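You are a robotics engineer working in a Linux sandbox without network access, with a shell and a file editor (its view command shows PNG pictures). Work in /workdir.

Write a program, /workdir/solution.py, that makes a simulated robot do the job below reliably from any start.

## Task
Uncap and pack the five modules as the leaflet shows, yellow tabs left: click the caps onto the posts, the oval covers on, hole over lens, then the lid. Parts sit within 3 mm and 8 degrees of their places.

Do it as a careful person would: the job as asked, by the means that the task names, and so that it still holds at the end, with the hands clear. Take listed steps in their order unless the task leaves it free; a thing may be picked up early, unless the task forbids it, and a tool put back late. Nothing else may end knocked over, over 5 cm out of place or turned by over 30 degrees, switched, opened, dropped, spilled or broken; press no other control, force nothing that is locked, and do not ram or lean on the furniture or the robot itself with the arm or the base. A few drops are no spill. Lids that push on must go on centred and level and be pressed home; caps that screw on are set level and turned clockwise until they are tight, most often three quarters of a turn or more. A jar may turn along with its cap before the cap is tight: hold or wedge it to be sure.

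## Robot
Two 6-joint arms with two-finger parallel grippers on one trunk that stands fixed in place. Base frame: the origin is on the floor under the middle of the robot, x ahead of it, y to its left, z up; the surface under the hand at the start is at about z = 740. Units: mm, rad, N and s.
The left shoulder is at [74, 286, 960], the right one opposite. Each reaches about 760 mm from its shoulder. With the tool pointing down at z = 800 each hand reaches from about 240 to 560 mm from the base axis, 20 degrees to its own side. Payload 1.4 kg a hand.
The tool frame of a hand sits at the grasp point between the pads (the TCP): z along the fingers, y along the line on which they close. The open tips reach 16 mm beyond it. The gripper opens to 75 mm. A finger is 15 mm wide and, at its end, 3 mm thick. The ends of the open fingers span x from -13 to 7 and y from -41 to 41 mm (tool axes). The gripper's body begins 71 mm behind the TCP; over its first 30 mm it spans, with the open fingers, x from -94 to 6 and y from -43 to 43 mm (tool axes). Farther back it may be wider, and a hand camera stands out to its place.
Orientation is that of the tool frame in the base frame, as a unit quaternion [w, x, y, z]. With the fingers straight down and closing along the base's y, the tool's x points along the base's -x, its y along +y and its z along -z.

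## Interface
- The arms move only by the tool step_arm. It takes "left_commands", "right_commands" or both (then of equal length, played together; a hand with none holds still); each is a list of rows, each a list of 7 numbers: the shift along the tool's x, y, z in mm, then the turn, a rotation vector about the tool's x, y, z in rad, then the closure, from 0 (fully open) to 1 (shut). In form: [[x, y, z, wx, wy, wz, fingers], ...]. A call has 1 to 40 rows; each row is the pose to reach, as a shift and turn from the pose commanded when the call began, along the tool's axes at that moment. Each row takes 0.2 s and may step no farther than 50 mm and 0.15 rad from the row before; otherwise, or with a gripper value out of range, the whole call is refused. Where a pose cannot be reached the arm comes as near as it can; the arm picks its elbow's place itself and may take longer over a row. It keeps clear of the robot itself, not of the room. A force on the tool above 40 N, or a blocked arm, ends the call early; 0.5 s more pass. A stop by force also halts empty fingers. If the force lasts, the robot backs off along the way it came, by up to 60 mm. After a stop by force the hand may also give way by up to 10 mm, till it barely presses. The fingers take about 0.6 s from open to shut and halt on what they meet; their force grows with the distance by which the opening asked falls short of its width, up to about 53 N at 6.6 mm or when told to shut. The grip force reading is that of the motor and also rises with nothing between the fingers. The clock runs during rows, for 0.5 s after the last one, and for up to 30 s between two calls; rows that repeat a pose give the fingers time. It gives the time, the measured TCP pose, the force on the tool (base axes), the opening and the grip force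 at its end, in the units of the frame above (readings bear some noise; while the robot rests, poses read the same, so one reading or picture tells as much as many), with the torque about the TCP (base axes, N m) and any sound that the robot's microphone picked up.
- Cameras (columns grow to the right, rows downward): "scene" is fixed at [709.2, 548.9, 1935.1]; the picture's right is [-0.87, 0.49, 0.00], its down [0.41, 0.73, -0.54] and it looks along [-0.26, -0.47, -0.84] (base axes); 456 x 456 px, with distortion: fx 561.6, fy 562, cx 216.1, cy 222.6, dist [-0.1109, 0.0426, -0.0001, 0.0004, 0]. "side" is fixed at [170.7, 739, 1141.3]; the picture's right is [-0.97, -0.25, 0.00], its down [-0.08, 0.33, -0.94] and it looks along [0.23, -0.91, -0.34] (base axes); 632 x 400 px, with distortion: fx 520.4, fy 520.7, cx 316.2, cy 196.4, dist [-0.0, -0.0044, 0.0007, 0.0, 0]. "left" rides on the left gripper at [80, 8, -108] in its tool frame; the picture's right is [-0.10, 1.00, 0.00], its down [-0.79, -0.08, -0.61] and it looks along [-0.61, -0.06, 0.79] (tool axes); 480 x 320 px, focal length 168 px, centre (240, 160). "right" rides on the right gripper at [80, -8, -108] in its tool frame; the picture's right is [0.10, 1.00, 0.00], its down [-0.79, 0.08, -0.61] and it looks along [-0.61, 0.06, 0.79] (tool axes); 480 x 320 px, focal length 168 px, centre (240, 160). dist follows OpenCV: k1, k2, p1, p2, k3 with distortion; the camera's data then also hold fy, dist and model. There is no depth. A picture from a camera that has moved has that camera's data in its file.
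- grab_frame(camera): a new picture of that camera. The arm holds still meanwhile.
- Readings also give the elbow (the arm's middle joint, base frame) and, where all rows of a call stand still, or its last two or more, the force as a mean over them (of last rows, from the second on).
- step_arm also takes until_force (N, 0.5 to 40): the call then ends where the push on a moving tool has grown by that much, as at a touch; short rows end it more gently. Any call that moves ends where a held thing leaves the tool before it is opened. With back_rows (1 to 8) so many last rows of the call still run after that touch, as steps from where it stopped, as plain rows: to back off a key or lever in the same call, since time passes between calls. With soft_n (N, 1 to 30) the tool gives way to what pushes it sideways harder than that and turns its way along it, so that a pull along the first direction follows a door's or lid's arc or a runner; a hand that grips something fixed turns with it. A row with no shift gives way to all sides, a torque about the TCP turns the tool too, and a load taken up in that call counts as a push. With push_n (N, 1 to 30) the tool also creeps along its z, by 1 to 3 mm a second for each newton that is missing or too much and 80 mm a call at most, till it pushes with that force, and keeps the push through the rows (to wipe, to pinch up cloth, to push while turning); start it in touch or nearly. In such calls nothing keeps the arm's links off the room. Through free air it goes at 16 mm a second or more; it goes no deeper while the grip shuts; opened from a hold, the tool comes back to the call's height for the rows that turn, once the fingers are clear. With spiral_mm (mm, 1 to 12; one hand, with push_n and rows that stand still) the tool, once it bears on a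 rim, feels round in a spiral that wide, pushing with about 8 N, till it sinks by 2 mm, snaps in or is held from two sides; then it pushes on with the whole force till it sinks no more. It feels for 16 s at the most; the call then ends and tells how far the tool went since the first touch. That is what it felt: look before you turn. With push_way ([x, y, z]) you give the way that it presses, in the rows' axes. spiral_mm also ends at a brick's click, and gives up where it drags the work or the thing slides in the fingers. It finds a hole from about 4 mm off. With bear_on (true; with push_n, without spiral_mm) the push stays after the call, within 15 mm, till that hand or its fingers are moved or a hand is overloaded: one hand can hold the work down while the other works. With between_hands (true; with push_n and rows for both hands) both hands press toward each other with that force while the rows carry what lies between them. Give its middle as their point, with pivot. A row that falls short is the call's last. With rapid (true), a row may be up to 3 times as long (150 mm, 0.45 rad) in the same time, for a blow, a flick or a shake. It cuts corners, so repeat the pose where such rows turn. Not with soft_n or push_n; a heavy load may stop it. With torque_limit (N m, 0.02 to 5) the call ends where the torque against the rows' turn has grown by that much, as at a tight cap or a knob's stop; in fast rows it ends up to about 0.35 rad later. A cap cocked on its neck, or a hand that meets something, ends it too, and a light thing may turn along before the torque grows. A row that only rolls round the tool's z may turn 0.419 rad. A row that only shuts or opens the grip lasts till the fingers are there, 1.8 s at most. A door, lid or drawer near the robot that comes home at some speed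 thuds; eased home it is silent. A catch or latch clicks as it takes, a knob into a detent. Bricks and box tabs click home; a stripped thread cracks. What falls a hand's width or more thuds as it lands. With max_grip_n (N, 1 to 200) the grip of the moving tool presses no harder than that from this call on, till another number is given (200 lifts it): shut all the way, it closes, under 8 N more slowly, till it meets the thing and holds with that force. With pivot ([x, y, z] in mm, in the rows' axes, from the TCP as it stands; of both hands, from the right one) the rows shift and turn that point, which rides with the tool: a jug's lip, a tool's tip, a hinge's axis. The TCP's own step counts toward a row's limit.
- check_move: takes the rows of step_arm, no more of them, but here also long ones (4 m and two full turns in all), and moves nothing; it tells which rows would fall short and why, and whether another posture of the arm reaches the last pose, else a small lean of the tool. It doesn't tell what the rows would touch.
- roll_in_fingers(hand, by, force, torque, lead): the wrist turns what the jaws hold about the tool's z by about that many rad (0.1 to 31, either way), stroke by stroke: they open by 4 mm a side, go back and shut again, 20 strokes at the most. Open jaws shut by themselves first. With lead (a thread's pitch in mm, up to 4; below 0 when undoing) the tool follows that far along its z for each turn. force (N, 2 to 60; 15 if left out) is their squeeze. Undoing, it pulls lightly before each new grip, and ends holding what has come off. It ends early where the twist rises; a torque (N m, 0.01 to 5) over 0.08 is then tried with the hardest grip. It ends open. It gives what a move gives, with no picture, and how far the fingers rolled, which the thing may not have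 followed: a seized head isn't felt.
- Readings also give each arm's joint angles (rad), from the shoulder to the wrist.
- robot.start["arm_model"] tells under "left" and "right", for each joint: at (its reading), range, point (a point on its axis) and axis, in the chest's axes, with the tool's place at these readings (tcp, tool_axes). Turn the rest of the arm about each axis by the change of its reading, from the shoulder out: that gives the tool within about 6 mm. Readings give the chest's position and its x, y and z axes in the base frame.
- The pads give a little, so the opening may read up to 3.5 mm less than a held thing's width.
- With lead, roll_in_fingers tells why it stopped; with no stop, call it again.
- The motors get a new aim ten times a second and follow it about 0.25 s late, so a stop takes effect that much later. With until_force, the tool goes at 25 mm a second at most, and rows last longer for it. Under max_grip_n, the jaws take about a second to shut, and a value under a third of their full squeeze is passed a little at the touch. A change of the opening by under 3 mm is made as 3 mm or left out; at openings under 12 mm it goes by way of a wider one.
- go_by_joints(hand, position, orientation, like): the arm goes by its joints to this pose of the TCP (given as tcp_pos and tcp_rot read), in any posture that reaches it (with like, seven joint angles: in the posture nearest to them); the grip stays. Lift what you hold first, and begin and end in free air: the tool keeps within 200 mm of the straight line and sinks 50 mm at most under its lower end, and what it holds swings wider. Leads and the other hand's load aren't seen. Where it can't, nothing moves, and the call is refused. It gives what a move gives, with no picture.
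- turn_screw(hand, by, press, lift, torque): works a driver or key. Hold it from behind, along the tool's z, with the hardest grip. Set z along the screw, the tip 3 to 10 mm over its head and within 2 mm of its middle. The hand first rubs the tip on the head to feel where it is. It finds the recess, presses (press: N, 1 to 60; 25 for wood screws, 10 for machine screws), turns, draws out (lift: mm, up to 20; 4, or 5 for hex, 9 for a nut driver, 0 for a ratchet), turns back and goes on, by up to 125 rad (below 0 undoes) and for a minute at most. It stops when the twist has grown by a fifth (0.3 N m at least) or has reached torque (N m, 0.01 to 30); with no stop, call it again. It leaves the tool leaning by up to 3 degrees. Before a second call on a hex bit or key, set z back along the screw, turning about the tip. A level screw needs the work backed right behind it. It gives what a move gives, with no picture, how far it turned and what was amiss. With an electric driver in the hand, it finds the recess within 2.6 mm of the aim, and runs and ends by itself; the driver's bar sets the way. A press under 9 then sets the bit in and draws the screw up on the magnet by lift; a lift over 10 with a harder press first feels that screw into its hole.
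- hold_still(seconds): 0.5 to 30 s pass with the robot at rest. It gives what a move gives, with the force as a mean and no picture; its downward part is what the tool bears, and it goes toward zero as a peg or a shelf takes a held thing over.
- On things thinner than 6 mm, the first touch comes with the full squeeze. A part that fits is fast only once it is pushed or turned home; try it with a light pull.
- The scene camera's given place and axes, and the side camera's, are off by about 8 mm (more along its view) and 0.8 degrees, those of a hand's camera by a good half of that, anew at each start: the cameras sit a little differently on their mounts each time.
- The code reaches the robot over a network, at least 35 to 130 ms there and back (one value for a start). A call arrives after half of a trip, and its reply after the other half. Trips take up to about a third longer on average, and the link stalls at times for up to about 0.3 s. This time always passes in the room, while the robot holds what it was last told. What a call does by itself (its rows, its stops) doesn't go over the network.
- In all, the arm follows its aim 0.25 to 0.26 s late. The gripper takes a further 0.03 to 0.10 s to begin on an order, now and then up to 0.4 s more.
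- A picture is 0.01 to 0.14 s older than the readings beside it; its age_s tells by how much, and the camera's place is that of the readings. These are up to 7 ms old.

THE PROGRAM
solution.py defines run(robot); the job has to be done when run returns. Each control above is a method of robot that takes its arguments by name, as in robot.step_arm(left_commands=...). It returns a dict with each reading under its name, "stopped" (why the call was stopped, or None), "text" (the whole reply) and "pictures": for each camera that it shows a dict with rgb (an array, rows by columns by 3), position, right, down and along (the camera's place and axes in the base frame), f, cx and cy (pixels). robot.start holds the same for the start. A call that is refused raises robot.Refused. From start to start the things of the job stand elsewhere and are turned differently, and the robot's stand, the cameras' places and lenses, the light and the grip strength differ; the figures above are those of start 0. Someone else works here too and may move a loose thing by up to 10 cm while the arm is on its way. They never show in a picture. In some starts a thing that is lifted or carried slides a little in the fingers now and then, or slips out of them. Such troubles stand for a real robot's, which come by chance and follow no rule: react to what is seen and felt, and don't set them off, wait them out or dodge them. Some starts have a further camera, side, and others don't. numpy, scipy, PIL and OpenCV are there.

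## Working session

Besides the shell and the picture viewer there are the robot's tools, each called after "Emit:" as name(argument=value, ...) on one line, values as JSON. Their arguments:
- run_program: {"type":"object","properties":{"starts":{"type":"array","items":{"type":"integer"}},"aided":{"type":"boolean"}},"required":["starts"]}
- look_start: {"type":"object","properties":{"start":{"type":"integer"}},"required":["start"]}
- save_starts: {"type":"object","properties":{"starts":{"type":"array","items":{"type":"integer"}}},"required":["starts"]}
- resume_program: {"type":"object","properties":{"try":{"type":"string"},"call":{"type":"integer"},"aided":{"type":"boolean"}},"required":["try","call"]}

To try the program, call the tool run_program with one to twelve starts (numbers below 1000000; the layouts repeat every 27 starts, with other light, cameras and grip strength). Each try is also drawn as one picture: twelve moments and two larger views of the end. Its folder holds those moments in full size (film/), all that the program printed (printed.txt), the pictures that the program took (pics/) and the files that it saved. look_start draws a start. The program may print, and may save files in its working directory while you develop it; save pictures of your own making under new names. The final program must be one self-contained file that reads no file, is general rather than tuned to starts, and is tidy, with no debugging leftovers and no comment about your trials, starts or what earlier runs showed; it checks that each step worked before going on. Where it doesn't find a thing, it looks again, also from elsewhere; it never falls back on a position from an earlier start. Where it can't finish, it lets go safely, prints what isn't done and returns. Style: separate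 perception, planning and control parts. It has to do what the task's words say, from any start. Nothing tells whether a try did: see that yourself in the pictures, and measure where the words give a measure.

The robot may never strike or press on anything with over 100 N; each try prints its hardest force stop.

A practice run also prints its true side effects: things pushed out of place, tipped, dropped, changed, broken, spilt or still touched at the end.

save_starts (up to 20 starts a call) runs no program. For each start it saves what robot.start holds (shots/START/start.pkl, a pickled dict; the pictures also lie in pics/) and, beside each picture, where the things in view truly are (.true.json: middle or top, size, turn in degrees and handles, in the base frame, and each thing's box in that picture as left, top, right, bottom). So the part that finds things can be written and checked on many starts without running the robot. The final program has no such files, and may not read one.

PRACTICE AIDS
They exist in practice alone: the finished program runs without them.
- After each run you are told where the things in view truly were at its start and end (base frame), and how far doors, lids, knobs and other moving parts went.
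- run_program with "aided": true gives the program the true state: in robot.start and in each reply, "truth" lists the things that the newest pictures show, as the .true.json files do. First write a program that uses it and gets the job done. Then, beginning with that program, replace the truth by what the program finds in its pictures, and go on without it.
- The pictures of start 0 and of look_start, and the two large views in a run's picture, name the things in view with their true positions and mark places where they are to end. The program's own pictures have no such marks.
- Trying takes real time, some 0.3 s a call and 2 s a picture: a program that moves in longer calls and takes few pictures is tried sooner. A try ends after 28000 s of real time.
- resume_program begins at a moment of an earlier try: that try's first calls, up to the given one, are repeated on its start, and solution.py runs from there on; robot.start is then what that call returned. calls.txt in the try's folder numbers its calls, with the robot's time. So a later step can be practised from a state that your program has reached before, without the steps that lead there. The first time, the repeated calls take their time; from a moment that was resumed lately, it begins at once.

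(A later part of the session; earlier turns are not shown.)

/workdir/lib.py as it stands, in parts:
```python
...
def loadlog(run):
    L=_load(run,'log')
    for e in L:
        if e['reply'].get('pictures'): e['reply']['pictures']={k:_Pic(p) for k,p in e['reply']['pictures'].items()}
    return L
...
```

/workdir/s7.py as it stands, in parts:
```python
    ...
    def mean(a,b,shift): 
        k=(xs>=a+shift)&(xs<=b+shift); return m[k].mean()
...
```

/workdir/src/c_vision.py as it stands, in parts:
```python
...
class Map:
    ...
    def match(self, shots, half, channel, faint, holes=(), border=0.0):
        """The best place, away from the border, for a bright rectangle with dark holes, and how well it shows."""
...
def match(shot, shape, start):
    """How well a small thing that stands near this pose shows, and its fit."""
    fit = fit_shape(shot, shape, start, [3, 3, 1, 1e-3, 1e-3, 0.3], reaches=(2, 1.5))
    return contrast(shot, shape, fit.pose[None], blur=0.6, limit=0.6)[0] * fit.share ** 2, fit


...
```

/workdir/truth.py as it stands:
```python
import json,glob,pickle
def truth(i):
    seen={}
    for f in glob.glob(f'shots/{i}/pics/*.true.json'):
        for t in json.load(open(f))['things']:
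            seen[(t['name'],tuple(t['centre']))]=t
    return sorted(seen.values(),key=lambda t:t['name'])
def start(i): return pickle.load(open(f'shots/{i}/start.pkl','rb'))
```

View /workdir/v/a.png

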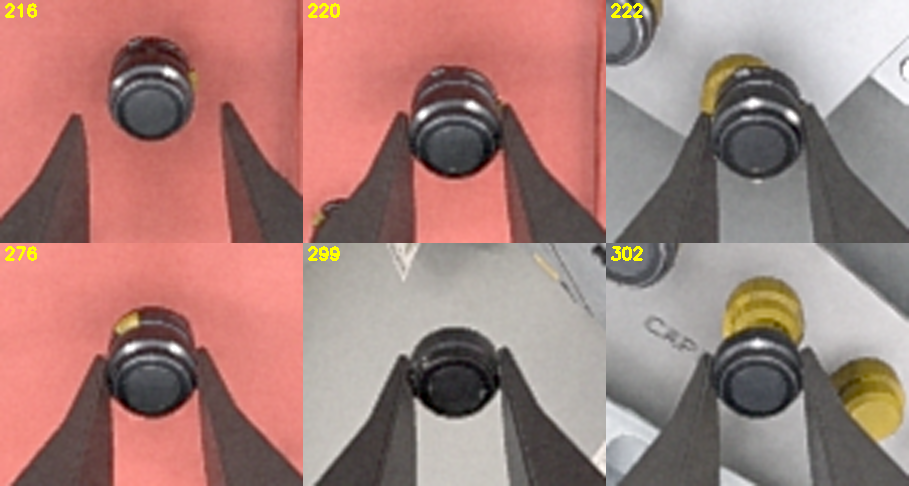

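```bash
cd /workdir && F='plate \|cal \|mount\|hovering\|arrived\|settled\|in hand\|survey'; sed -n '/checkpoint 21[0-9] /,/checkpoint 2[6-9][0-9] /p' runs/049_start544/dev.txt | grep -v "$F" | cut -c1-140 | tail -22; echo ======; sed -n '/checkpoint 3[3-5][0-9] /,/checkpoint 375 /p' runs/049_start549/dev.txt | grep -v "$F" | cut -c1-140 | tail -22; echo =====;  sed -n '/checkpoint 4[6-9][0-9] /,/checkpoint 5[3-9][0-9] /p' runs/049_start550/dev.txt | grep -v "$F" | cut -c1-140 | tail -32
```

```text
======
checkpoint 339 cpu 80
  plan capped module left cost 0.0 final False lean 0 askew -0 open 36.8 None
    342 recognise capped module [434.1 375.2 747.3] yaw -8 err [ 1.1 -3.8 -0.7] yaw -0.0 
    344 sight capped module [433.8 375.9 747.8] yaw -8 err [ 0.8 -3.1 -0.2] yaw -0.0 
    346 sight capped module [433.9 376.6 748.3] yaw -8 err [ 0.9 -2.3  0.3] yaw -0.0 
    closed 24.2 expected 24.8
    350 held capped module [435.  376.7 769.9] yaw -8 err [-0.1 -2.3  0.9] yaw 0.0 
  meeting [340.   0. 870.] [0.   0.98 0.22]
    353 held capped module [342.9  -0.6 868.1] yaw -10 err [-0.2 -0.8  1.4] yaw -0.0 
    taker sees [-1.06  0.34  0.92 -0.01 -0.09 51.42] [0.3  0.15 2.81]
    taker sees [-1.22  0.02  2.09  0.   -0.11 51.49] [0.29 0.14 2.59]
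    touch: gap -0.8 holder moved [-0.53  0.15 -0.11] [-1.6 -5.3  3.2] [ 2.7  2.2 -2.1]
    taker sees [-0.81  0.28  2.91  0.   -0.11 51.62] [0.2 0.1 0.3]
    closed 23.9 expected 24.8
    push 6 [ 2.5 -1.2 -2.6] [342.    25.33 874.62] 23.9
    push 11 [ 1.5 -3.1 -1.7] [342.33  27.86 876.39] 23.9
    push 17 [ 1.1 -5.2 -3.7] [341.57  31.37 877.98] 23.9
    push 22 [ 2.2 -8.3 -2. ] [341.58  35.04 880.13] 23.9
    push 28 [ 1.4 -9.8 -2.8] [342.28  38.92 884.03] 23.9

TROUBLE the cap does not come off
checkpoint 375 cpu 82
=====
```

```bash
cd /workdir && cat > sh.sh <<'EOF'
#!/bin/bash
# sh.sh RUN pattern before after
grep -v 'plate \|cal \|mount\|hovering\|arrived\|settled\|in hand\|survey\|^$' runs/$1/dev.txt | grep -m1 -B$3 -A$4 "$2" | cut -c1-${5:-140}
EOF
chmod +x sh.sh; ./sh.sh 049_start544 "TROUBLE" 22 14; echo; ./sh.sh 049_start550 TROUBLE 12 12; echo; ./sh.sh 049_start549 "does not come off" 0 34
```

```text
    closed 24.8 expected 24.8
    174 held capped module [382.7 162.1 770.1] yaw 1 err [-1.4  0.1  0.1] yaw 0.0 
  meeting [340.   0. 870.] [0.   0.98 0.22]
    177 held capped module [341.7  -0.5 868.7] yaw -10 err [-1.4  1.3 -0.1] yaw 0.0 
    taker sees [ 1.18 -0.94 -0.2   0.01  0.02 64.31] [0.26 0.14 2.81]
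    taker sees [ 0.58 -0.57  0.29  0.    0.03 64.59] [0.24 0.11 2.59]
    touch: gap 0.5 holder moved [-0.18  1.25  0.9 ] [-1.1 -3.1  0.4] [ 2.8 -0.2 -0.7]
    taker sees [ 1.82 -0.57 -0.24  0.    0.03 64.61] [0.16 0.1  0.3 ]
    closed 24.0 expected 24.8
   # 191 step_arm None ['heard: pop']
    push 6 [ 2.8 -1.7 -1.1] [344.41  31.97 876.5 ] 24.8
    195 held cap [345.   61.3 882.9] yaw -8 err [-0.2  1.6  0. ] yaw -0.0 
  deliver cap 0 cost 0.4 False
    stands [-1.1  -1.88  2.17]
    205 recognise cap [ 314.  -121.1  740.2] yaw 40 err [ 0.  -0.1 -0.4] yaw -0.0 
    closed 13.2 expected 14.0
    stands [0.47 0.05 1.21]
    233 recognise module [316.3 -59.3 740.6] yaw -22 err [-0.7 -0.3  0.6] yaw -1.9 front 1.00
checkpoint 233 cpu 67
  plan cap right cost 0.3 final True lean 0 askew -0 open 36.8 [ 468.61 -211.23  761.7 ]
    238 recognise cap [ 313.5 -120.6  740.1] yaw 40 err [-0.5  0.4 -0.5] yaw 0.0 
  plan cap right cost 0.3 final True lean 0 askew -0 open 36.8 [ 468.61 -211.23  761.7 ]
TROUBLE the cap is not where it was
checkpoint 250 cpu 77
   found cap [0.12] of 18
checkpoint 258 cpu 80
  plan cap right cost 0.3 final True lean 0 askew 0 open 36.8 [ 468.61 -211.23  761.7 ]
    260 recognise cap [276.5 -70.2 740.9] yaw 1 err [-0.5  0.9  0.3] yaw 0.0 
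    262 sight cap [276.7 -70.1 741.9] yaw 1 err [-0.3  1.   1.3] yaw -0.0 
    264 sight cap [276.8 -70.6 742.2] yaw 1 err [-0.2  0.4  1.6] yaw -0.0 
    closed 23.5 expected 24.8
    268 held cap [276.9 -71.4 764.9] yaw 1 err [-0.1  0.6  2.3] yaw -0.0 
  deliver cap 0 cost 0.6 True
    270 held cap [ 467.8 -215.   786.9] yaw -1 err [-1.2 -1.   0.3] yaw 0.0 
    272 held cap [ 470.7 -211.6  775.8] yaw -0 err [-1.3 -2.6  0.2] yaw -0.0 
    274 held cap [ 470.4 -210.8  775.8] yaw -0 err [-1.6 -2.8  0.2] yaw 0.0 
checkpoint 274 cpu 86

    stands [0.35 0.74 2.3 ]
    500 recognise module [356.4 -78.7 739.8] yaw -60 err [ 0.4  0.3 -0.2] yaw -2.7 front 1.00
checkpoint 500 cpu 111
  plan cap right cost 0.6 final True lean 22 askew 0 open 36.8 [521.34 -27.48 761.7 ]
    506 recognise cap [415.5  94.7 739.6] yaw -100 err [ 3.5 -3.2 -1. ] yaw -0.0 
    508 sight cap [414.9  95.6 737.9] yaw -100 err [ 2.9 -2.4 -2.7] yaw 0.0 
    510 sight cap [415.2  95.9 738.7] yaw -100 err [ 3.2 -2.1 -1.9] yaw 0.0 
    closed 24.5 expected 24.8
    514 held cap [414.1  95.2 764.3] yaw -100 err [ 3.1 -2.  -1.3] yaw 0.0 
  deliver cap 3 cost 0.3 True
    516 held cap [523.4 -30.7 787.7] yaw -76 err [ 1.5 -2.7  0.1] yaw 0.0 
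    518 held cap [524.5 -26.  777. ] yaw -76 err [ 1.5 -3.   0.4] yaw -0.0 
TROUBLE the cap has shifted in the fingers
checkpoint 520 cpu 115
    stranger [425. 130. 750.] None
    stands [2.17 2.22 1.88]
    530 recognise cap [417.2 103.3 740.2] yaw -20 err [ 2.2 -1.7 -0.4] yaw -0.0 
  plan capped module left cost 0.0 final False lean 8 askew -0 open 36.8 None
    534 recognise capped module [526.2 301.9 748.9] yaw 17 err [7.2 1.9 0.9] yaw 0.0 
  plan capped module left cost 0.0 final False lean 8 askew -0 open 36.8 None
    536 recognise capped module [525.7 300.6 748.4] yaw 18 err [6.6 0.6 0.4] yaw 0.0 
    538 sight capped module [525.4 300.  748.8] yaw 18 err [6.4 0.  0.8] yaw 0.0 
    540 sight capped module [524.6 300.3 748.9] yaw 18 err [5.6 0.3 0.9] yaw 0.0 
    closed 24.2 expected 24.8
    549 held capped module [523.3 300.5 768.3] yaw 18 err [5.3 0.5 1.3] yaw -0.0 

TROUBLE the cap does not come off
checkpoint 375 cpu 82
    stands [-0.76 -0.38  0.45]
  plan capped module left cost 0.0 final False lean 0 askew -0 open 36.8 None
    389 recognise capped module [414.1 477.3 747.9] yaw 6 err [ 1.1 -4.7 -0.1] yaw -0.0 
    391 sight capped module [414.  479.2 748.8] yaw 6 err [ 1.  -2.8  0.8] yaw -0.0 
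    393 sight capped module [413.7 479.3 748.9] yaw 6 err [ 0.7 -2.6  0.9] yaw 0.0 
    closed 24.2 expected 24.8
    397 held capped module [414.9 479.8 771.8] yaw 6 err [ 0.9 -2.2  1.8] yaw 0.0 
  meeting [340.   0. 870.] [0.   0.98 0.22]
    400 held capped module [342.8   0.7 869.7] yaw -10 err [-1.1  0.5  1. ] yaw 0.0 
    taker sees [ -0.54   0.03   0.9   -0.05  -0.11 124.76] [0.18 0.3  2.8 ]
    taker sees [ -0.6    0.24   1.81  -0.07  -0.13 124.53] [0.16 0.28 2.57]
    touch: gap -1.1 holder moved [ 0.06  0.19 -0.06] [-3.3 -8.   3.2] [ 2.8  3.2 -1.4]
    taker sees [  0.22   0.24   2.9   -0.07  -0.13 124.64] [0.16 0.1  0.3 ]
    closed 23.7 expected 24.8
    push 6 [ 2.5 -1.1 -1.4] [341.81  27.39 875.74] 23.9
    push 11 [ 2.5 -4.1 -1.9] [341.28  29.29 876.02] 23.9
    push 17 [ 2.6 -5.4 -2.9] [341.05  33.23 878.2 ] 23.9
    push 22 [ 2.7 -7.5 -2. ] [341.22  36.9  880.19] 23.9
   # 417 step_arm None ['heard: pop']
    push 28 [ 1.7 -8.3 -3. ] [342.53  40.28 884.17] 23.9
    421 held cap [344.7  70.7 891.8] yaw -10 err [-0.2  0.   1.8] yaw -0.0 
  deliver cap 1 cost 0.6 True
    424 held cap [467.7  36.4 786.5] yaw -135 err [-1.3 -0.6 -0.1] yaw 0.0 
    426 held cap [469.9  35.9 777.2] yaw -135 err [-1.1 -0.1 -0.4] yaw -0.0 
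    432 held cap [470.5  33.6 775.7] yaw -135 err [-1.4 -0.3  0.1] yaw 0.0 
checkpoint 432 cpu 86
    434 held cap [467.8  35.8 768.5] yaw -135 err [-1.1 -0.2 -0.1] yaw -0.0 
    DIP cap [0. 0.] calls 11 [-0.1 -1.1 -2.5 -0.4 -0.8 -0. ] -2.4 
    push 8 [ 0.8 -0.7  9.6] [468.47  34.84 775.08] 23.5
    push 14 [-0.7  0.2 16.2] [467.87  34.7  774.22] 23.5
    push 19 [ 1.  -0.8 22.3] [466.77  35.49 772.76] 23.5
    push 23 [ 1.5 -0.2 23.7] [465.71  35.92 771.51] 23.5
    push 27 [ 3.8 -1.6 24.9] [465.39  36.18 771.23] 23.5
```

```bash
cd /workdir && ./sh.sh 049_start549 "checkpoint 432" 0 24 | tail -17; grep -h "DIP\|DOWN\|TROUBLE" runs/049_start549/dev.txt | cut -c1-150 | sed -n '8,75p'
```

```text
    442 held cap [468.9  34.7 762.2] yaw -135 err [-1.1 -0.3 -0.4] yaw -0.0 
    DOWN cap [-0.2  0.5  0.5  0.1  0.7  0.1] 0.6 0
checkpoint 444 cpu 86
    closed 24.2 expected 14.6
    closed 13.8 expected 14.6
    stands [-0.91 -0.91  5.08]
    474 recognise module [314.5 181.  740.9] yaw -38 err [-0.5  1.   0.9] yaw 1.1 front 1.00
checkpoint 474 cpu 88
    push 8 [ 0.1 -0.1 10.3] [467.69  33.78 786.84] 0.0
   # 480 step_arm None ['heard: snap']
    push 15 [-0.8 -0.3 18.1] [467.79  33.65 784.4 ] 0.0
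checkpoint 482 cpu 89
  plan capped module left cost 0.0 final False lean 0 askew -0 open 36.8 None
    484 recognise capped module [294.   -0.8 739.9] yaw -76 err [-2.  -0.8 -0.1] yaw -0.0 
    486 sight capped module [294.5  -0.6 740.3] yaw -76 err [-1.4 -0.6  0.3] yaw 0.0 
    488 sight capped module [294.5  -0.3 740.5] yaw -76 err [-1.5 -0.4  0.5] yaw -0.0 
    closed 23.2 expected 24.8
    DOWN cap [ 0.   0.  -0.6 -0.2  0.2 -0.2] -0.6 1
TROUBLE the cap does not come off
    DIP cap [0. 0.] calls 11 [-0.1 -1.1 -2.5 -0.4 -0.8 -0. ] -2.4 
    DOWN cap [-0.2  0.5  0.5  0.1  0.7  0.1] 0.6 0
    DIP cap [0. 0.] calls 5 [-0.7  2.   0.8  0.1 -0.5  0.2] 0.9 
    DOWN cap [ 0.2  0.1 -0.3 -0.1  0.6 -0.2] -0.2 1
    DIP module [0. 0.] calls 8 [-1.2 -2.2 -4.1 -1.6  0.7  0.2] -3.8 
    DOWN module [-0.9 -1.2  0.9 -0.3  0.1  0.1] 0.9 0
    DIP module [0. 0.] calls 8 [-1.  -1.6 -3.6 -1.2  0.6  0. ] -3.3 
    DOWN module [ 0.2  0.7  1.1  0.1 -0.1 -0.1] 1.1 0
    DIP module [0. 0.] calls 8 [ 1.2  2.1  4.1 -0.1 -0.1 -0.1] 4.1 
    DIP module [0. 0.] calls 5 [ 0.4  0.8  2.6 -0.1  0.2 -0.2] 2.7 
    DIP module [ 1.6 -1.6] calls 8 [ 1.   0.7  0.6 -0.7  0.6 -0.4] 0.8 
    DIP module [-1.6 -1.6] calls 6 [-0.2  0.5 -0.2 -1.3  1.   0.1] 0.1 
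    DIP module [0.  1.6] calls 6 [ 0.4 -0.3  0.2 -1.6  1.1  0. ] 0.5 
    DIP module [1.6 1.6] calls 8 [ 0.8  0.6  0.4 -2.   1.4 -0.2] 0.8 
    DIP module [-1.6  1.6] calls 16 [ 0.1 -0.6 -0.6 -2.9  1.9  0.3] 0.0 
    DIP module [ 0.  -3.2] calls 15 [-0.8 -0.8 -2.1 -1.5  1.1  0.1] -1.7 
    DOWN module [-0.8 -3.2  9.1 -0.3 -0.1 -0.1] 9.2 0
    DIP module [3.2 0. ] calls 8 [-1.  -0.2 -1.7 -0.7  0.4 -0.1] -1.6 
    DOWN module [ 1.7  0.4  8.5 -0.2 -0.1 -0.1] 8.5 0
    DIP module [-3.2  0. ] calls 14 [ 0.3  0.  -2.2 -1.1  0.3  0.4] -2.0 
    DOWN module [-1.3  0.4  8.2 -0.6  0.1  0.4] 8.3 0
TROUBLE the module finds no way into its seat
    DIP module [0. 0.] calls 8 [-0.4 -1.3 -4.6 -1.   0.6 -0.1] -4.4 
    DOWN module [ 0.1 -0.9  0.3 -0.   0.1 -0.1] 0.3 0
    DIP module [0. 0.] calls 7 [-1.  -1.6 -5.4 -1.1  0.7 -0.1] -5.2 
    DOWN module [-0.1 -0.5  0.3  0.1 -0.1 -0.1] 0.3 0
    DIP module [0. 0.] calls 8 [-1.2 -1.6 -3.5 -0.6  0.6  0. ] -3.4 
    DOWN module [ 0.1  0.3  0.9  0.1  0.1 -0. ] 1.0 0
    DIP cover [0. 0.] calls 36 [-2.   1.3 -0.8 -8.9 -0.1  0. ] 1.2 true [ 5  3 15] yaw -89 -94 tilt 9 1 mod [393  45 761]
    DIP cover [0. 0.] calls 41 [-1.   0.5 -1.  -9.1 -0.4  0.2] 1.0 true [ 2  1 13] yaw -88 -92 tilt 8 1 mod [393  45 761]
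    DIP cover [ 1.6 -1.6] calls 35 [ 1.8 -1.9  1.  -9.7 -1.2  0.5] 3.1 true [ 0 -1 16] yaw -88 -89 tilt 9 1 mod [393  45 761]
TROUBLE the cover slipped out of the fingers
    DIP cover [0. 0.] calls 15 [-0.8  0.3  1.3 -9.3  0.1 -0.7] 3.3 true [ 1  2 17] yaw -87 -90 tilt 8 2 mod [394  79 761]
    DIP cover [0. 0.] calls 17 [-0.5  0.2 -0.2 -7.5 -0.5 -1. ] 1.4 true [ 1  1 15] yaw -88 -89 tilt 6 2 mod [394  78 761]
    DIP cover [ 1.6 -1.6] calls 6 [ 0.6 -0.3 -2.6 -9.5 -0.8 -0.2] -0.5 true [ 0  0 11] yaw -87 -88 tilt 9 3 mod [394  77 762]
    DIP cover [-1.6 -1.6] calls 40 [  1.4  -1.1  -4.8 -10.2  -1.1  -0.3] -2.6 true [1 0 9] yaw -86 -87 tilt 9 2 mod [392  77 762]
    DOWN cover [-0.2 -2.4 -1.4  0.2  0.4  0. ] -1.4 1
    DIP cover [0. 0.] calls 12 [ 1.  -1.5 -4.3 -9.7 -0.8  0.2] -2.2 true [ 0  0 10] yaw -85 -85 tilt 8 0 mod [394  10 761]
    DOWN cover [ 0.1 -0.9 -0.7  0.1  0.3 -0.4] -0.6 1
    DIP cover [0. 0.] calls 35 [ 2.2 -1.7  1.2 -9.5 -1.   0. ] 3.3 true [-4 -2 16] yaw -105 -93 tilt 9 1 mod [393  44 761]
    DIP cover [0. 0.] calls 34 [-1.1  0.4  0.2 -8.8  0.  -0. ] 2.1 true [-2  0 16] yaw -105 -93 tilt 9 2 mod [393  44 761]
    DIP cover [ 1.6 -1.6] calls 26 [-0.1  0.1  0.6 -8.9 -0.4 -0.1] 2.5 true [-3 -1 16] yaw -105 -93 tilt 9 1 mod [393  44 761]
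    DIP cover [-1.6 -1.6] calls 21 [-1.2  0.4  0.7 -9.2  0.1  0.2] 2.7 true [-3  1 16] yaw -108 -94 tilt 9 1 mod [393  44 761]
    DIP cover [0.  1.6] calls 11 [-0.9  0.1  1.  -9.3  0.  -0.1] 3.0 true [-1  0 16] yaw -108 -94 tilt 9 2 mod [393  44 761]
    DIP cover [1.6 1.6] calls 46 [ 0.8  0.1 -0.  -9.2 -0.2  0.1] 2.0 true [-3 -3 16] yaw -108 -94 tilt 9 2 mod [394  44 761]
    DIP cover [-1.6  1.6] calls 21 [-1.7  0.8  0.6 -9.   0.1 -0.3] 2.6 true [-2  0 16] yaw -113 -94 tilt 9 2 mod [396  44 761]
    DIP cover [ 0.  -3.2] calls 49 [-1.1  0.4  0.2 -8.9 -0.6  0.2] 2.2 true [-5  0 16] yaw -113 -94 tilt 9 1 mod [395  45 761]
    DIP cover [3.2 0. ] calls 10 [-2.5  1.4  0.6 -8.8 -0.8  0. ] 2.5 true [-3  0 16] yaw -113 -94 tilt 9 1 mod [395  45 761]
    DIP cover [-3.2  0. ] calls 21 [-4.6  2.1  1.  -8.9  0.  -0.2] 3.0 true [-1  3 17] yaw -116 -95 tilt 9 2 mod [396  46 761]
TROUBLE the cover finds no way into its seat
    DIP cover [0. 0.] calls 8 [ -0.3  -1.8  -4.6 -11.4   0.5  -0.1] -2.1 true [0 0 9] yaw -91 -90 tilt 10 1 mod [393 147 762]
    DOWN cover [ 0.6  2.6  0.1  1.5 -0.4  0.2] 0.5 1
    DIP cover [0. 0.] calls 38 [ 1.9 -1.8  0.7 -8.  -1.  -0.5] 2.4 true [ 0 -2 16] yaw -88 -90 tilt 8 1 mod [393 112 761]
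    DIP cover [0. 0.] calls 36 [-1.2  0.7  1.4 -9.3 -0.3  0.1] 3.4 true [-1 -1 17] yaw -88 -96 tilt 9 2 mod [396 114 761]
    DIP cover [ 1.6 -1.6] calls 31 [ 1.7 -1.  -0.9 -9.8 -0.5 -0.5] 1.2 true [ 1 -1 15] yaw -88 -100 tilt 9 1 mod [393 111 761]
    DIP cover [-1.6 -1.6] calls 27 [-1.2  1.8 -0.2 -8.6 -0.3 -0.6] 1.7 true [ 2  2 15] yaw -94 -101 tilt 8 2 mod [394 113 761]
    DIP cover [0.  1.6] calls 39 [ 0.4  0.7 -1.5 -8.9 -0.6 -0.5] 0.5 true [ 3  0 14] yaw -94 -98 tilt 9 1 mod [393 111 761]
    DIP cover [1.6 1.6] calls 31 [ 0.   0.8 -0.9 -9.2 -0.5 -0.2] 1.1 true [ 3  0 14] yaw -93 -102 tilt 9 1 mod [393 111 761]
    DIP cover [-1.6  1.6] calls 25 [-5.9  5.3  0.2 -8.6  0.5 -0. ] 2.1 true [ 7  3 15] yaw -97 -101 tilt 8 2 mod [394 113 761]
    DIP cover [ 0.  -3.2] calls 10 [-1.2  0.8  0.3 -8.8  0.1 -0.3] 2.2 true [ 0  1 16] yaw -98 -101 tilt 8 3 mod [395 113 761]
    DIP cover [3.2 0. ] calls 42 [ 0.9 -1.4 -0.9 -9.4  0.1 -0.2] 1.2 true [ 1 -1 14] yaw -97 -101 tilt 9 1 mod [393 111 761]
    DIP cover [-3.2  0. ] calls 41 [ 2.7 -0.8 -2.4 -9.3 -1.2 -0. ] -0.4 true [ 1  1 15] yaw -95 -104 tilt 8 1 mod [393 111 761]
TROUBLE the cover finds no way into its seat
    DIP cover [0. 0.] calls 7 [ 0.1  0.4 -1.8 -9.4 -0.8 -0. ] 0.3 true [ 2  1 13] yaw -97 -100 tilt 9 1 mod [395 111 761]
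    DIP cover [0. 0.] calls 25 [ 0.  -0.4 -2.3 -9.7 -1.2 -0. ] -0.2 true [ 1  0 13] yaw -98 -101 tilt 9 1 mod [393 111 761]
    DIP cover [ 1.6 -1.6] calls 26 [ 2.  -1.2 -5.8 -9.6 -0.8 -0.1] -3.7 true [1 0 9] yaw -98 -99 tilt 9 3 mod [394 111 761]
```

```bash
cd /workdir && sed -n '/^class Arm/,$p' src/f_arm.py
```

```text
class Arm:
    """One arm, moved by true poses of its tool: it makes up for friction, play and offsets."""

    OPEN = 75.0
    MIDDLE = np.array([0.0, 0.45, 1.6, 1.09, np.pi / 2, 0.0])
    STIFFNESS = np.array([80e3, 80e3, 80e3, 10e3, 10e3, 10e3])      # N mm per rad
    LAG = {1: np.array([7, 23, 13, 22, 17, 10]) * 1e-3, -1: np.array([7, 28, 18, 22, 17, 14]) * 1e-3}   # by sense of turning
    BLOCKED = 0.135                                                 # the lead at which the robot takes a joint to be blocked
    SCATTER = np.array([1.5, 2, 2, 5, 4, 4]) * 1e-3                 # by how much a joint misses its mark

    def __init__(self, link, side, calibration):
        self.link, self.side, self.calibration = link, side, calibration
        self.chain = Chain(link.reading, side)
        self.q, self.slack = self.chain.home.copy(), np.zeros(6)
        self.lag = dict(self.LAG)
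        self.closure, self.mount = 0.0, None
        self.load, self.load_pose = None, None
        self.read(link.reading)
        self.aim_q = self.q.copy()
        link.arms.append(self)

    # ---- where the arm is

    def read(self, reply):
        w, x, y, z = reply[self.side + "_tcp_rot"]
        self.read_pose = pose(reply[self.side + "_tcp_pos"], Rotation.from_quat([x, y, z, w]).as_matrix())
        q = np.array(reply[self.side + "_joint angles"])[Chain.JOINTS]
        tool, jacobian = self.chain.jacobian(q)
        shift = jacobian[:3]
        q = q + shift.T @ np.linalg.solve(shift @ shift.T + 4e4 * np.eye(3), self.read_pose[:3, 3] - tool[:3, 3])
        self.take_up_slack(q)
        self.width = reply[self.side + "_gripper_width"]
        self.force = np.array(reply[self.side + "_force"])

    def take_up_slack(self, q):
        play = np.maximum(self.parameters()[Calibration.PLAY], 2e-4)
        self.slack = np.clip(self.slack + (q - self.q) / play, -1, 1)
        self.q = q

    def parameters(self, state=None):
        return (self.calibration.state if state is None else state)[..., self.calibration.part(self.side)]

    def burden(self, q):
        """The lever of the hand's weight about each joint, in units of 300 mm."""
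        tool, points, axes = self.chain.frames(q)
        return -np.cross(axes, apply(tool, np.array([[-44.0, 0.0, -130.0]])) - points)[..., 2] / 300

    def joint_error(self, q, slack, parameters):
        return (parameters[..., Calibration.OFFSET] + parameters[..., Calibration.DRIFT]
                + parameters[..., Calibration.SAG] * self.burden(q) - parameters[..., Calibration.PLAY] * slack)

    def tool_at(self, q, slack, state=None):
        parameters = self.parameters(state)
        tool = self.chain.forward(q + self.joint_error(q, slack, parameters))
        return self.footing(parameters) @ tool @ step_pose(parameters[..., Calibration.FLANGE])

    def footing(self, parameters):
        """How the arm's foot has to stand, given that the TCP reads nearly true in the middle posture."""
        true = self.chain.forward(self.MIDDLE + self.joint_error(self.MIDDLE, 0.0, parameters))
        return pose(self.chain.forward(self.MIDDLE)[:3, 3]) @ step_pose(parameters[..., Calibration.BASE]) @ pose(-true[..., :3, 3])

    @property
    def tool(self):
        return self.tool_at(self.q, self.slack)

    @property
    def from_below(self):
        return self.load is not None and self.load_pose[2, 2] > 0 and self.load.kind is MODULE

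    def joints_for(self, goal):
        """The readings at which the tool truly is at the goal, without play, and the miss."""
        parameters = self.parameters()
        goal = inverse(self.footing(parameters)) @ goal @ inverse(step_pose(parameters[Calibration.FLANGE]))
        q, miss = self.chain.solve(goal)
        return q - self.joint_error(q, 0.0, parameters), miss

    def rough_joints(self, goals):
        parameters = self.parameters()
        q, short = self.chain.posture(inverse(self.footing(parameters)) @ goals)
        return q - parameters[Calibration.OFFSET], short

    def station(self, first_joint, radius, height):
        """A tool pose with the fingers down, straight ahead of the first joint at this angle."""
        bearing = -self.chain.mirror * first_joint
        return pose([*(self.chain.base[:2] + radius * np.array([np.cos(bearing), np.sin(bearing)])), height], tool_axes(bearing))

    def force_lead(self, force, point):
        """How far the joints' commands have to be ahead to push with this force at this point."""
        tool, points, axes = self.chain.frames(self.q)
        return np.cross(axes, apply(tool @ inverse(self.tool), point) - points) @ force / self.STIFFNESS

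    def hulls(self):
        """Convex bodies that hold the whole arm."""
        hand = gripper_hulls(self.width) + [box_corners((-90, -45, -215), (5, 45, -100)), box_corners((0, -22, -134), (104, 22, -102))]
        joints, cube = self.chain.frames(self.q)[1], box_corners((-45,) * 3, (45,) * 3)
        return [apply(self.tool, hull) for hull in hand] + [np.vstack([a + cube, b + cube]) for a, b in zip(joints[:4], joints[1:5])]

    def look(self):
        shot = Shot(self.link.picture(self.side), self.tool @ self.mount)
        return shot.masked([apply(self.tool, hull) for hull in gripper_hulls(self.width)])

    def learn_from_plate(self, shot, fit):
        def predict(states):
            return inverse(self.tool_at(self.q, self.slack, states) @ self.mount) @ self.calibration.plate(states)

        distance = self.calibration.update(predict, inverse(shot.camera) @ fit.pose, fit.information)
        shot.camera = self.tool @ self.mount
        return distance

    # ---- moving

    def rows(self, aims):
        steps = pose_step(inverse(self.chain.forward(self.aim_q)) @ self.chain.forward(aims))
        return [[*map(float, step), float(self.closure)] for step in steps]

    def send(self, aims, **options):
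        """Command these joint angles, a row each."""
        aims = np.clip(np.atleast_2d(aims), self.chain.low + 0.002, self.chain.high - 0.002)
        before = self.tool
        for first in range(0, len(aims), 16):
            part = aims[first:first + 16] if len(aims) - first > 22 else aims[first:]
            reply = self.link.call("step_arm", **{self.side + "_commands": self.rows(part)}, **options)
            self.aim_q = part[-1]
            if "out of reach" in reply["text"]:
                reply = {**reply, "stopped": reply["stopped"] or "out of reach"}
            for arm in self.link.arms if reply["stopped"] else ():
                arm.regain_command()
            if reply["stopped"] or len(part) != 16:
                break
        if np.abs(self.aim_q - self.q)[:3].max() > 0.11 and np.linalg.norm(self.force) < 9:     # the robot aims elsewhere
            self.regain_command()
        self.calibration.forget_drift(self.side, np.linalg.norm((self.tool - before)[:3] @ [100, 0, 0, 1]))
        return reply

    def regain_command(self):
        """After a stop it is unknown what either arm's joints are told: give them a whole pose, here or near by."""
        self.aim_q = self.q.copy()
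        for shift in ([0, 0, 0], [10, 0, 10], [25, 0, 25], [50, 0, 50]):
            frame = shifted(self.chain.forward(self.q), shift)
            x, y, z, w = Rotation.from_matrix(frame[:3, :3]).as_quat()
            with contextlib.suppress(Trouble):
                self.link.call("go_by_joints", hand=self.side, position=frame[:3, 3].tolist(), orientation=[w, x, y, z])
                self.aim_q = self.chain.solve(frame)[0]
                break

    def friction(self, q):
        """Each joint's friction as a share of its usual one: that of the shoulder grows with its burden."""
        return np.where(np.arange(6) == 1, np.clip(0.12 + 0.77 * self.burden(q), 0.5, 1.4), 1.0)

    def lead(self, q, direction, ahead):
        """How far the command has to be ahead of each joint to move it, or may stay ahead without moving it."""
        forth, back = self.friction(q) * [self.lag[1], -self.lag[-1]]
        return np.select([direction > 0, direction < 0], [forth, back], np.clip(ahead, 0.7 * back, 0.7 * forth))

    def follow(self, path, rest=2, **options):
        """Move through postures given without play, leading each joint by its friction."""
        play = self.parameters()[Calibration.PLAY]
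        here, ahead, slack, aims = self.q - play * self.slack, self.aim_q - self.q, self.slack, []
        for q in path:
            moving = np.abs(q - here) > 0.0012
            direction = np.sign(q - here) * moving
            here, slack = np.where(moving, q, here), np.where(moving, direction, slack)
            ahead = self.lead(q, direction, ahead)
            aims.append(here + play * slack + ahead)
        reply = self.send(self.spaced(aims + aims[-1:] * rest), **options)
        self.slack = np.where(np.abs(path - path[-1]).max(0) > 0.02, slack, self.slack)
        return reply

    def spaced(self, aims):
        """The same way with rows added where a step would be too long."""
        result, last = [], self.aim_q
        for aim in aims:
            step = pose_step(inverse(self.chain.forward(last)) @ self.chain.forward(aim))
            count = int(max(np.linalg.norm(step[:3]) / 44, np.linalg.norm(step[3:]) / 0.135, np.abs(aim - last).max() / 0.135)) + 1
            result += [last + (aim - last) * (k + 1) / count for k in range(count)]
            last = aim
        return np.array(result)

    def move(self, goal, speed=150.0, rest=2, **options):
        """Take the tool along a straight line, easing in at the end."""
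        step = pose_step(inverse(self.tool) @ goal)
        seconds = max(np.linalg.norm(step[:3]) / speed, np.linalg.norm(step[3:]) / 0.5)
        count = int(np.ceil(1.3 * seconds / 0.2))
        share = 1 - (1 - np.arange(1, count + 1) / count) ** 1.4
        frames = between(self.tool, goal, share)
        return self.follow(self.joints_for(frames)[0], rest, **options)

    def settle(self, goal, tolerance=0.7, tries=8, weight=(1, 1, 0.7, 20, 20, 15)):
        """Nudge the joints until the tool is at the goal; true if it was there already."""
        subsets, weight = grid(*[[0, 1]] * 6), np.array(weight)
        for attempt in range(tries):
            tool = self.tool
            error = weight * np.r_[goal[:3, 3] - tool[:3, 3], rotation_vector(goal[:3, :3] @ tool[:3, :3].T)]
            if np.linalg.norm(error) < tolerance * (1.25 if attempt == 0 else 1):
                return attempt == 0
            columns = (weight[:, None] * self.chain.jacobian(self.q)[1]) * subsets[:, None, :]
            rows = np.swapaxes(columns, 1, 2)
            changes = np.linalg.solve(rows @ columns + 25.0 * np.eye(6), (rows @ error)[..., None])
            left = ((columns @ changes)[..., 0] - error) ** 2
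            jitter = (columns * self.SCATTER * 0.6) ** 2
            cost = left.sum(1) + jitter.sum((1, 2))
            change = changes[1 + cost[1:].argmin(), :, 0]
            self.nudge(change)
        return False

    def nudge(self, change, learn=True):
        direction = np.sign(change)
        play = self.parameters()[Calibration.PLAY]
        before, ahead = self.q, self.aim_q - self.q
        travel = change + play * (direction - self.slack) * (direction != 0)
        lead = self.lead(before, direction, ahead)
        lead = lead * np.where(direction != 0, np.clip(ahead / np.where(lead, lead, 1), 1, 1.4), 1)
        self.send(self.spaced([before + travel + lead] * 2))
        moved = learn & ((self.q - before) * direction > 0.001)
        for sense in (1, -1):
            felt = np.clip(sense * (self.aim_q - self.q) / self.friction(self.q), 0.5 * self.LAG[sense], 1.5 * self.LAG[sense])
            self.lag[sense] = self.lag[sense] + 0.3 * (moved & (direction == sense)) * (felt - self.lag[sense])

    def sweep(self, point):
        """How a point that rides with the tool moves with each of the first three joints."""
        _, points, axes = self.chain.frames(self.q)
        return np.cross(axes, apply(self.chain.forward(self.q), point) - points)[:3].T

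    def downward(self, point):
        """The way that this point of the tool goes for each millimetre that the second joint lowers it."""
        way = self.sweep(point)[:, 1]
        return way / -way[2]

    def aim_dip(self, point, mouth, gap, leeway, tries=6):
        """Nudge the arm until a dip takes this point of the tool through the mouth; true if it was so already."""
        for attempt in range(tries):
            sweep, down = self.sweep(point), self.downward(point)
            away = mouth[:3, 3] - apply(self.tool, point)
            miss = np.linalg.norm((away + away[2] * down) @ mouth[:3, :2] / leeway)
            if miss < (1.4 if attempt == 0 else 1) and abs(away[2] + gap) < 2.2:
                return attempt == 0
            change = np.linalg.solve(sweep, away - gap * down)
            worth = np.abs(change) * np.linalg.norm(sweep, axis=0) > [0.6 * min(leeway), 1.8, 0.6 * min(leeway)]
            self.nudge(np.r_[change * worth, 0, 0, 0])
        return False

    def dip(self, point, height):
        """Lower a point of the tool to this height by the second joint alone: the others' friction cannot lead it astray."""
        self.nudge(np.eye(6)[1] * (height - apply(self.tool, point)[2]) / self.sweep(point)[2, 1], learn=False)

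    def set_width(self, width, **options):
        self.closure = float(np.clip(1 - width / self.OPEN, 0, 1))
        return self.send([self.aim_q] * 2, **options)
```

```bash
cd /workdir && cat > t4.py <<'EOF'
from lib import *
import sys
L={e['n']:e for e in loadlog(sys.argv[1])}; side=sys.argv[2]
prev=None
for n in range(int(sys.argv[3]),int(sys.argv[4])):
    e=L[n]; a=e['arms'][side]
    if e['name']=='step_arm':
        nx=L[n+1]['arms'][side]
        print(n,'rows',len(e['args'][side+'_commands']),'daim',((nx['aim']-prev['aim'])*1e3).round(0)[:3] if prev else '', 'dq',((a['q']-prev['q'])*1e3).round(1) if prev else '','lead',((nx['aim']-a['q'])*1e3).round(0)[:3],a['tool'][:3,3].round(1))
        prev=dict(aim=nx['aim'],q=a['q'])
    else:
        print(n,'look',(L[n+1]['arms'][side]['q']).round(2) if n%10==0 else '')
EOF
grep -n "checkpoint\|DIP cover" runs/049_start549/dev.txt | awk -F'[: ]+' '{print}' | grep -B1 "DIP cover" | cut -c1-60 | head -4; python t4.py 049_start549 right 905 945
```

```text
680:checkpoint 915 cpu 128
684:    DIP cover [0. 0.] calls 36 [-2.   1.3 -0.8 -8.9 -0.1
706:checkpoint 957 cpu 130
710:    DIP cover [0. 0.] calls 41 [-1.   0.5 -1.  -9.1 -0.4
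905 rows 2 daim  dq  lead [ -9. -25.   4.] [395.3  45.8 795.1]
906 rows 2 daim [  3.   1. -30.] dq [ 0.1 -4.2 -7.1 -3.3  0.5 -0.2] lead [ -6. -19. -19.] [396.6  47.  796.5]
907 look 
908 rows 2 daim [ 0.  0. 30.] dq [-0.3  1.7 12.4  3.4 -0.6  0.2] lead [ -6. -21.  -1.] [394.3  45.6 794.2]
909 rows 2 daim [  0.   0. -27.] dq [ -0.1  -3.2 -11.9  -3.1   0.1  -0.1] lead [ -6. -18. -17.] [396.8  47.9 797.3]
910 rows 2 daim [ 0.  0. 27.] dq [ 0.4  3.9 20.3  3.2 -0.1  1.1] lead [ -6. -22. -10.] [392.8  44.2 793.1]
911 rows 2 daim [  0.   0. -26.] dq [-0.6 -3.2 -0.7 -2.2  0.3 -0. ] lead [ -6. -19. -36.] [393.   44.2 793.2]
912 rows 2 daim [ 0.  0. -7.] dq [ -0.2  -3.3 -27.4  -2.6  -0.   -0. ] lead [ -5. -15. -16.] [399.   49.7 800.1]
913 rows 2 daim [20.  0. 36.] dq [ 7.5  6.6 23.3  5.  -0.1  0. ] lead [  8. -22.  -3.] [393.7  45.  794.1]
914 look 
915 rows 5 daim [-25.  -7. -29.] dq [ -7.   -6.8  -3.3 -22.8   3.9  -3. ] lead [-10. -22. -29.] [397.6  47.4 794.6]
916 rows 3 daim [ 4. 83. 17.] dq [ 0.  13.1  0.9 -7.2 -2.   0. ] lead [ -6.  48. -13.] [397.4  47.1 789.5]
917 look 
918 rows 7 daim [  0. -92. -18.] dq [ -0.9  -8.  -13.7  22.8   0.4  -0. ] lead [ -5. -35. -18.] [397.6  46.8 795.5]
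919 look 
920 rows 2 daim [20. 11. 28.] dq [ 6.5  4.8 -7.2  4.8 -2.5  0.1] lead [  8. -29.  18.] [398.2  48.3 796.7]
921 rows 2 daim [ 1.  5. -4.] dq [ 1.6  0.3  0.3  0.2  2.1 -0.1] lead [  7. -24.  14.] [397.4  48.5 796.3]
922 rows 2 daim [-24.   0.  -0.] dq [-9.5 -3.8 12.6 -2.  -1.9 -4. ] lead [ -7. -20.   1.] [396.   45.1 794.1]
923 rows 2 daim [ 23.   0. -27.] dq [  8.6  -3.3 -36.3   4.4   2.2   1.9] lead [  8. -17.  10.] [402.5  52.5 803.6]
924 rows 2 daim [ 1.  0. 26.] dq [ 2.1  4.8 13.6  2.6 -0.1 -1.9] lead [  6. -22.  22.] [398.4  49.9 799.7]
925 rows 2 daim [-23.  63.   0.] dq [-7.4 14.1  6.5 -3.8 -1.9  0.1] lead [-9. 27. 16.] [396.   47.1 791.9]
926 look 
927 rows 2 daim [  3. -75.   6.] dq [-0.2 -4.  -2.   5.7  2.  -0.1] lead [ -6. -44.  23.] [396.4  47.7 793.5]
928 rows 2 daim [ 0. -8. -3.] dq [ 0.  -0.6 -1.1  0.2  0.1 -0. ] lead [ -6. -51.  22.] [396.6  47.9 794. ]
929 rows 2 daim [ 0. -7. -0.] dq [ -0.5 -12.4  -3.    0.3  -0.5   0.1] lead [ -5. -46.  24.] [398.7  49.7 800.3]
930 rows 2 daim [ 0. 88.  1.] dq [ 0.8 24.4 13.7 -3.6 -1.6 -0. ] lead [-6. 17. 11.] [393.7  44.8 787.7]
931 rows 3 daim [ 20. -76. -31.] dq [  5.8 -22.3 -12.2   1.7   1.6  -0. ] lead [  8. -36.  -8.] [398.5  49.2 798.9]
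932 rows 2 daim [ 1.  9. 28.] dq [ 0.3  3.9  2.7  3.6 -2.1  0.1] lead [  9. -31.  17.] [397.2  48.1 798. ]
933 look 
934 rows 2 daim [-24.  68. -41.] dq [ -9.4  14.4 -13.6  -8.8   2.2  -0.1] lead [ -6.  23. -10.] [399.5  48.4 793.7]
935 rows 2 daim [ 22. -76.  35.] dq [  8.4 -11.7  13.7  10.4   0.2   0. ] lead [  8. -42.  11.] [395.6  46.  794.9]
936 rows 2 daim [  0.  76. -36.] dq [ 0.4 -0.5  7.1 -6.6 -2.2 -0. ] lead [  8.  35. -32.] [395.   45.6 793.5]
937 rows 2 daim [ -3. -16.   1.] dq [ -1.4  -3.2 -11.8  -0.3  -0.1   0.1] lead [  7.  22. -19.] [397.9  48.3 797.6]
938 look 
939 rows 2 daim [  3. -69.  49.] dq [  1.9 -12.5  25.3   9.5   2.    0.1] lead [  8. -34.   5.] [393.7  44.8 798.9]
940 rows 2 daim [ -2.  76. -37.] dq [-0.1  5.6  1.  -8.1 -1.9 -0.1] lead [  6.  37. -34.] [394.3  45.3 797. ]
941 rows 2 daim [-0.  5.  3.] dq [ 0.   1.6 -2.3 -0.1 -0.   0. ] lead [  5.  40. -29.] [394.8  45.8 797. ]
942 rows 2 daim [  3. -17.  -5.] dq [ 0.3 -2.4 -9.9  0.4 -0.1 -0. ] lead [  8.  25. -24.] [396.7  47.7 799. ]
943 rows 2 daim [-2. -2. 35.] dq [ 0.6  4.  18.6 -0.5  0.5 -0. ] lead [ 5. 19. -7.] [392.4  44.  794.2]
944 rows 2 daim [  0.   0. -30.] dq [ -0.1  -4.4 -23.4  -1.2  -0.    0. ] lead [  5.  24. -14.] [397.7  48.9 800.1]
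```

```bash
cd /workdir && cat > t5.py <<'EOF'
from lib import *
import sys,re,os
rows=[]
for run in sorted(os.listdir('runs')):
    if run[:3] not in ('045','049'): continue
    L={e['n']:e for e in loadlog(run)}; n=None; k=0
    for l in open(f'runs/{run}/dev.txt'):
        m=re.match(r'\s+(\d+) held',l)
        if m: n=int(m[1])
        if 'DIP' in l:
            w=l.split(); kind=w[1]; calls=int(l.split('calls')[1].split()[0]); v=[float(x) for x in l.split('[')[2].split(']')[0].split()]
            side=list(L[n]['reply']['pictures'])[0]; q=L[n]['arms'][side]['q']
            foot=float(l.split(']')[2].split()[0])
            rows.append((run,n,kind,side,calls,foot,*q))
pickle.dump(rows,open('dips.pkl','wb'))
EOF
python t5.py; cat > t6.py <<'EOF'
import pickle,numpy as np
R=pickle.load(open('dips.pkl','rb'))
for kind,ins in (('cover',-1.2),('module',-1.2),('cap',2)):
    print(kind)
    for lo,hi in ((0,.6),(.6,.7),(.7,.8),(.8,.9),(.9,1.0),(1.0,1.2),(1.2,1.5),(1.5,3)):
        r=[x for x in R if x[2]==kind and lo<=x[8]<hi]
        if r: print('  J3 %.1f-%.1f n %d calls %.1f in %.2f'%(lo,hi,len(r),np.mean([x[4] for x in r]),np.mean([x[5]<ins for x in r])), sorted({x[0][4:].replace('start','') for x in r}))
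EOF
python t6.py
```

```text
cover
  J3 0.0-0.6 n 2 calls 16.0 in 0.00 ['8']
  J3 0.6-0.7 n 6 calls 29.2 in 0.00 ['549', '8']
  J3 0.7-0.8 n 6 calls 31.5 in 0.17 ['549', '8']
  J3 0.8-0.9 n 15 calls 29.9 in 0.33 ['0', '12', '2', '549', '550', '553', '8']
  J3 0.9-1.0 n 24 calls 22.4 in 0.29 ['11', '12', '2', '549', '550', '553', '8']
  J3 1.0-1.2 n 56 calls 19.8 in 0.39 ['1', '11', '12', '14', '16', '2', '544', '545', '549', '550', '553', '8']
  J3 1.2-1.5 n 65 calls 13.5 in 0.42 ['0', '1', '11', '12', '14', '16', '2', '543', '544', '545', '546', '547', '549', '550', '553']
  J3 1.5-3.0 n 22 calls 11.6 in 0.59 ['1', '14', '16', '544', '545', '546', '547', '549', '550']
module
  J3 0.8-0.9 n 1 calls 10.0 in 1.00 ['0']
  J3 0.9-1.0 n 3 calls 8.3 in 1.00 ['14', '545', '546']
  J3 1.0-1.2 n 7 calls 9.7 in 1.00 ['1', '14', '2', '543', '546', '547']
  J3 1.2-1.5 n 13 calls 7.8 in 1.00 ['1', '12', '16', '2', '543', '544', '545', '547', '550', '553', '8']
  J3 1.5-3.0 n 79 calls 8.3 in 0.89 ['0', '1', '11', '12', '14', '16', '2', '543', '544', '545', '546', '547', '549', '550', '553', '8']
cap
  J3 0.0-0.6 n 1 calls 26.0 in 1.00 ['0']
  J3 0.6-0.7 n 5 calls 12.6 in 1.00 ['2', '544', '545', '547', '8']
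  J3 0.7-0.8 n 6 calls 18.0 in 0.83 ['1', '11', '12', '543', '553', '8']
  J3 0.8-0.9 n 15 calls 11.5 in 0.93 ['0', '11', '14', '16', '2', '545', '546', '549', '550', '8']
  J3 0.9-1.0 n 14 calls 13.4 in 0.93 ['11', '14', '543', '546', '547', '550', '553', '8']
  J3 1.0-1.2 n 31 calls 9.2 in 0.97 ['1', '11', '12', '14', '16', '2', '543', '545', '546', '547', '549', '550', '553']
  J3 1.2-1.5 n 19 calls 7.9 in 1.00 ['0', '1', '11', '12', '14', '16', '2', '543', '544', '546', '549', '550', '8']
  J3 1.5-3.0 n 5 calls 8.2 in 1.00 ['1', '14', '544', '546', '547']
```

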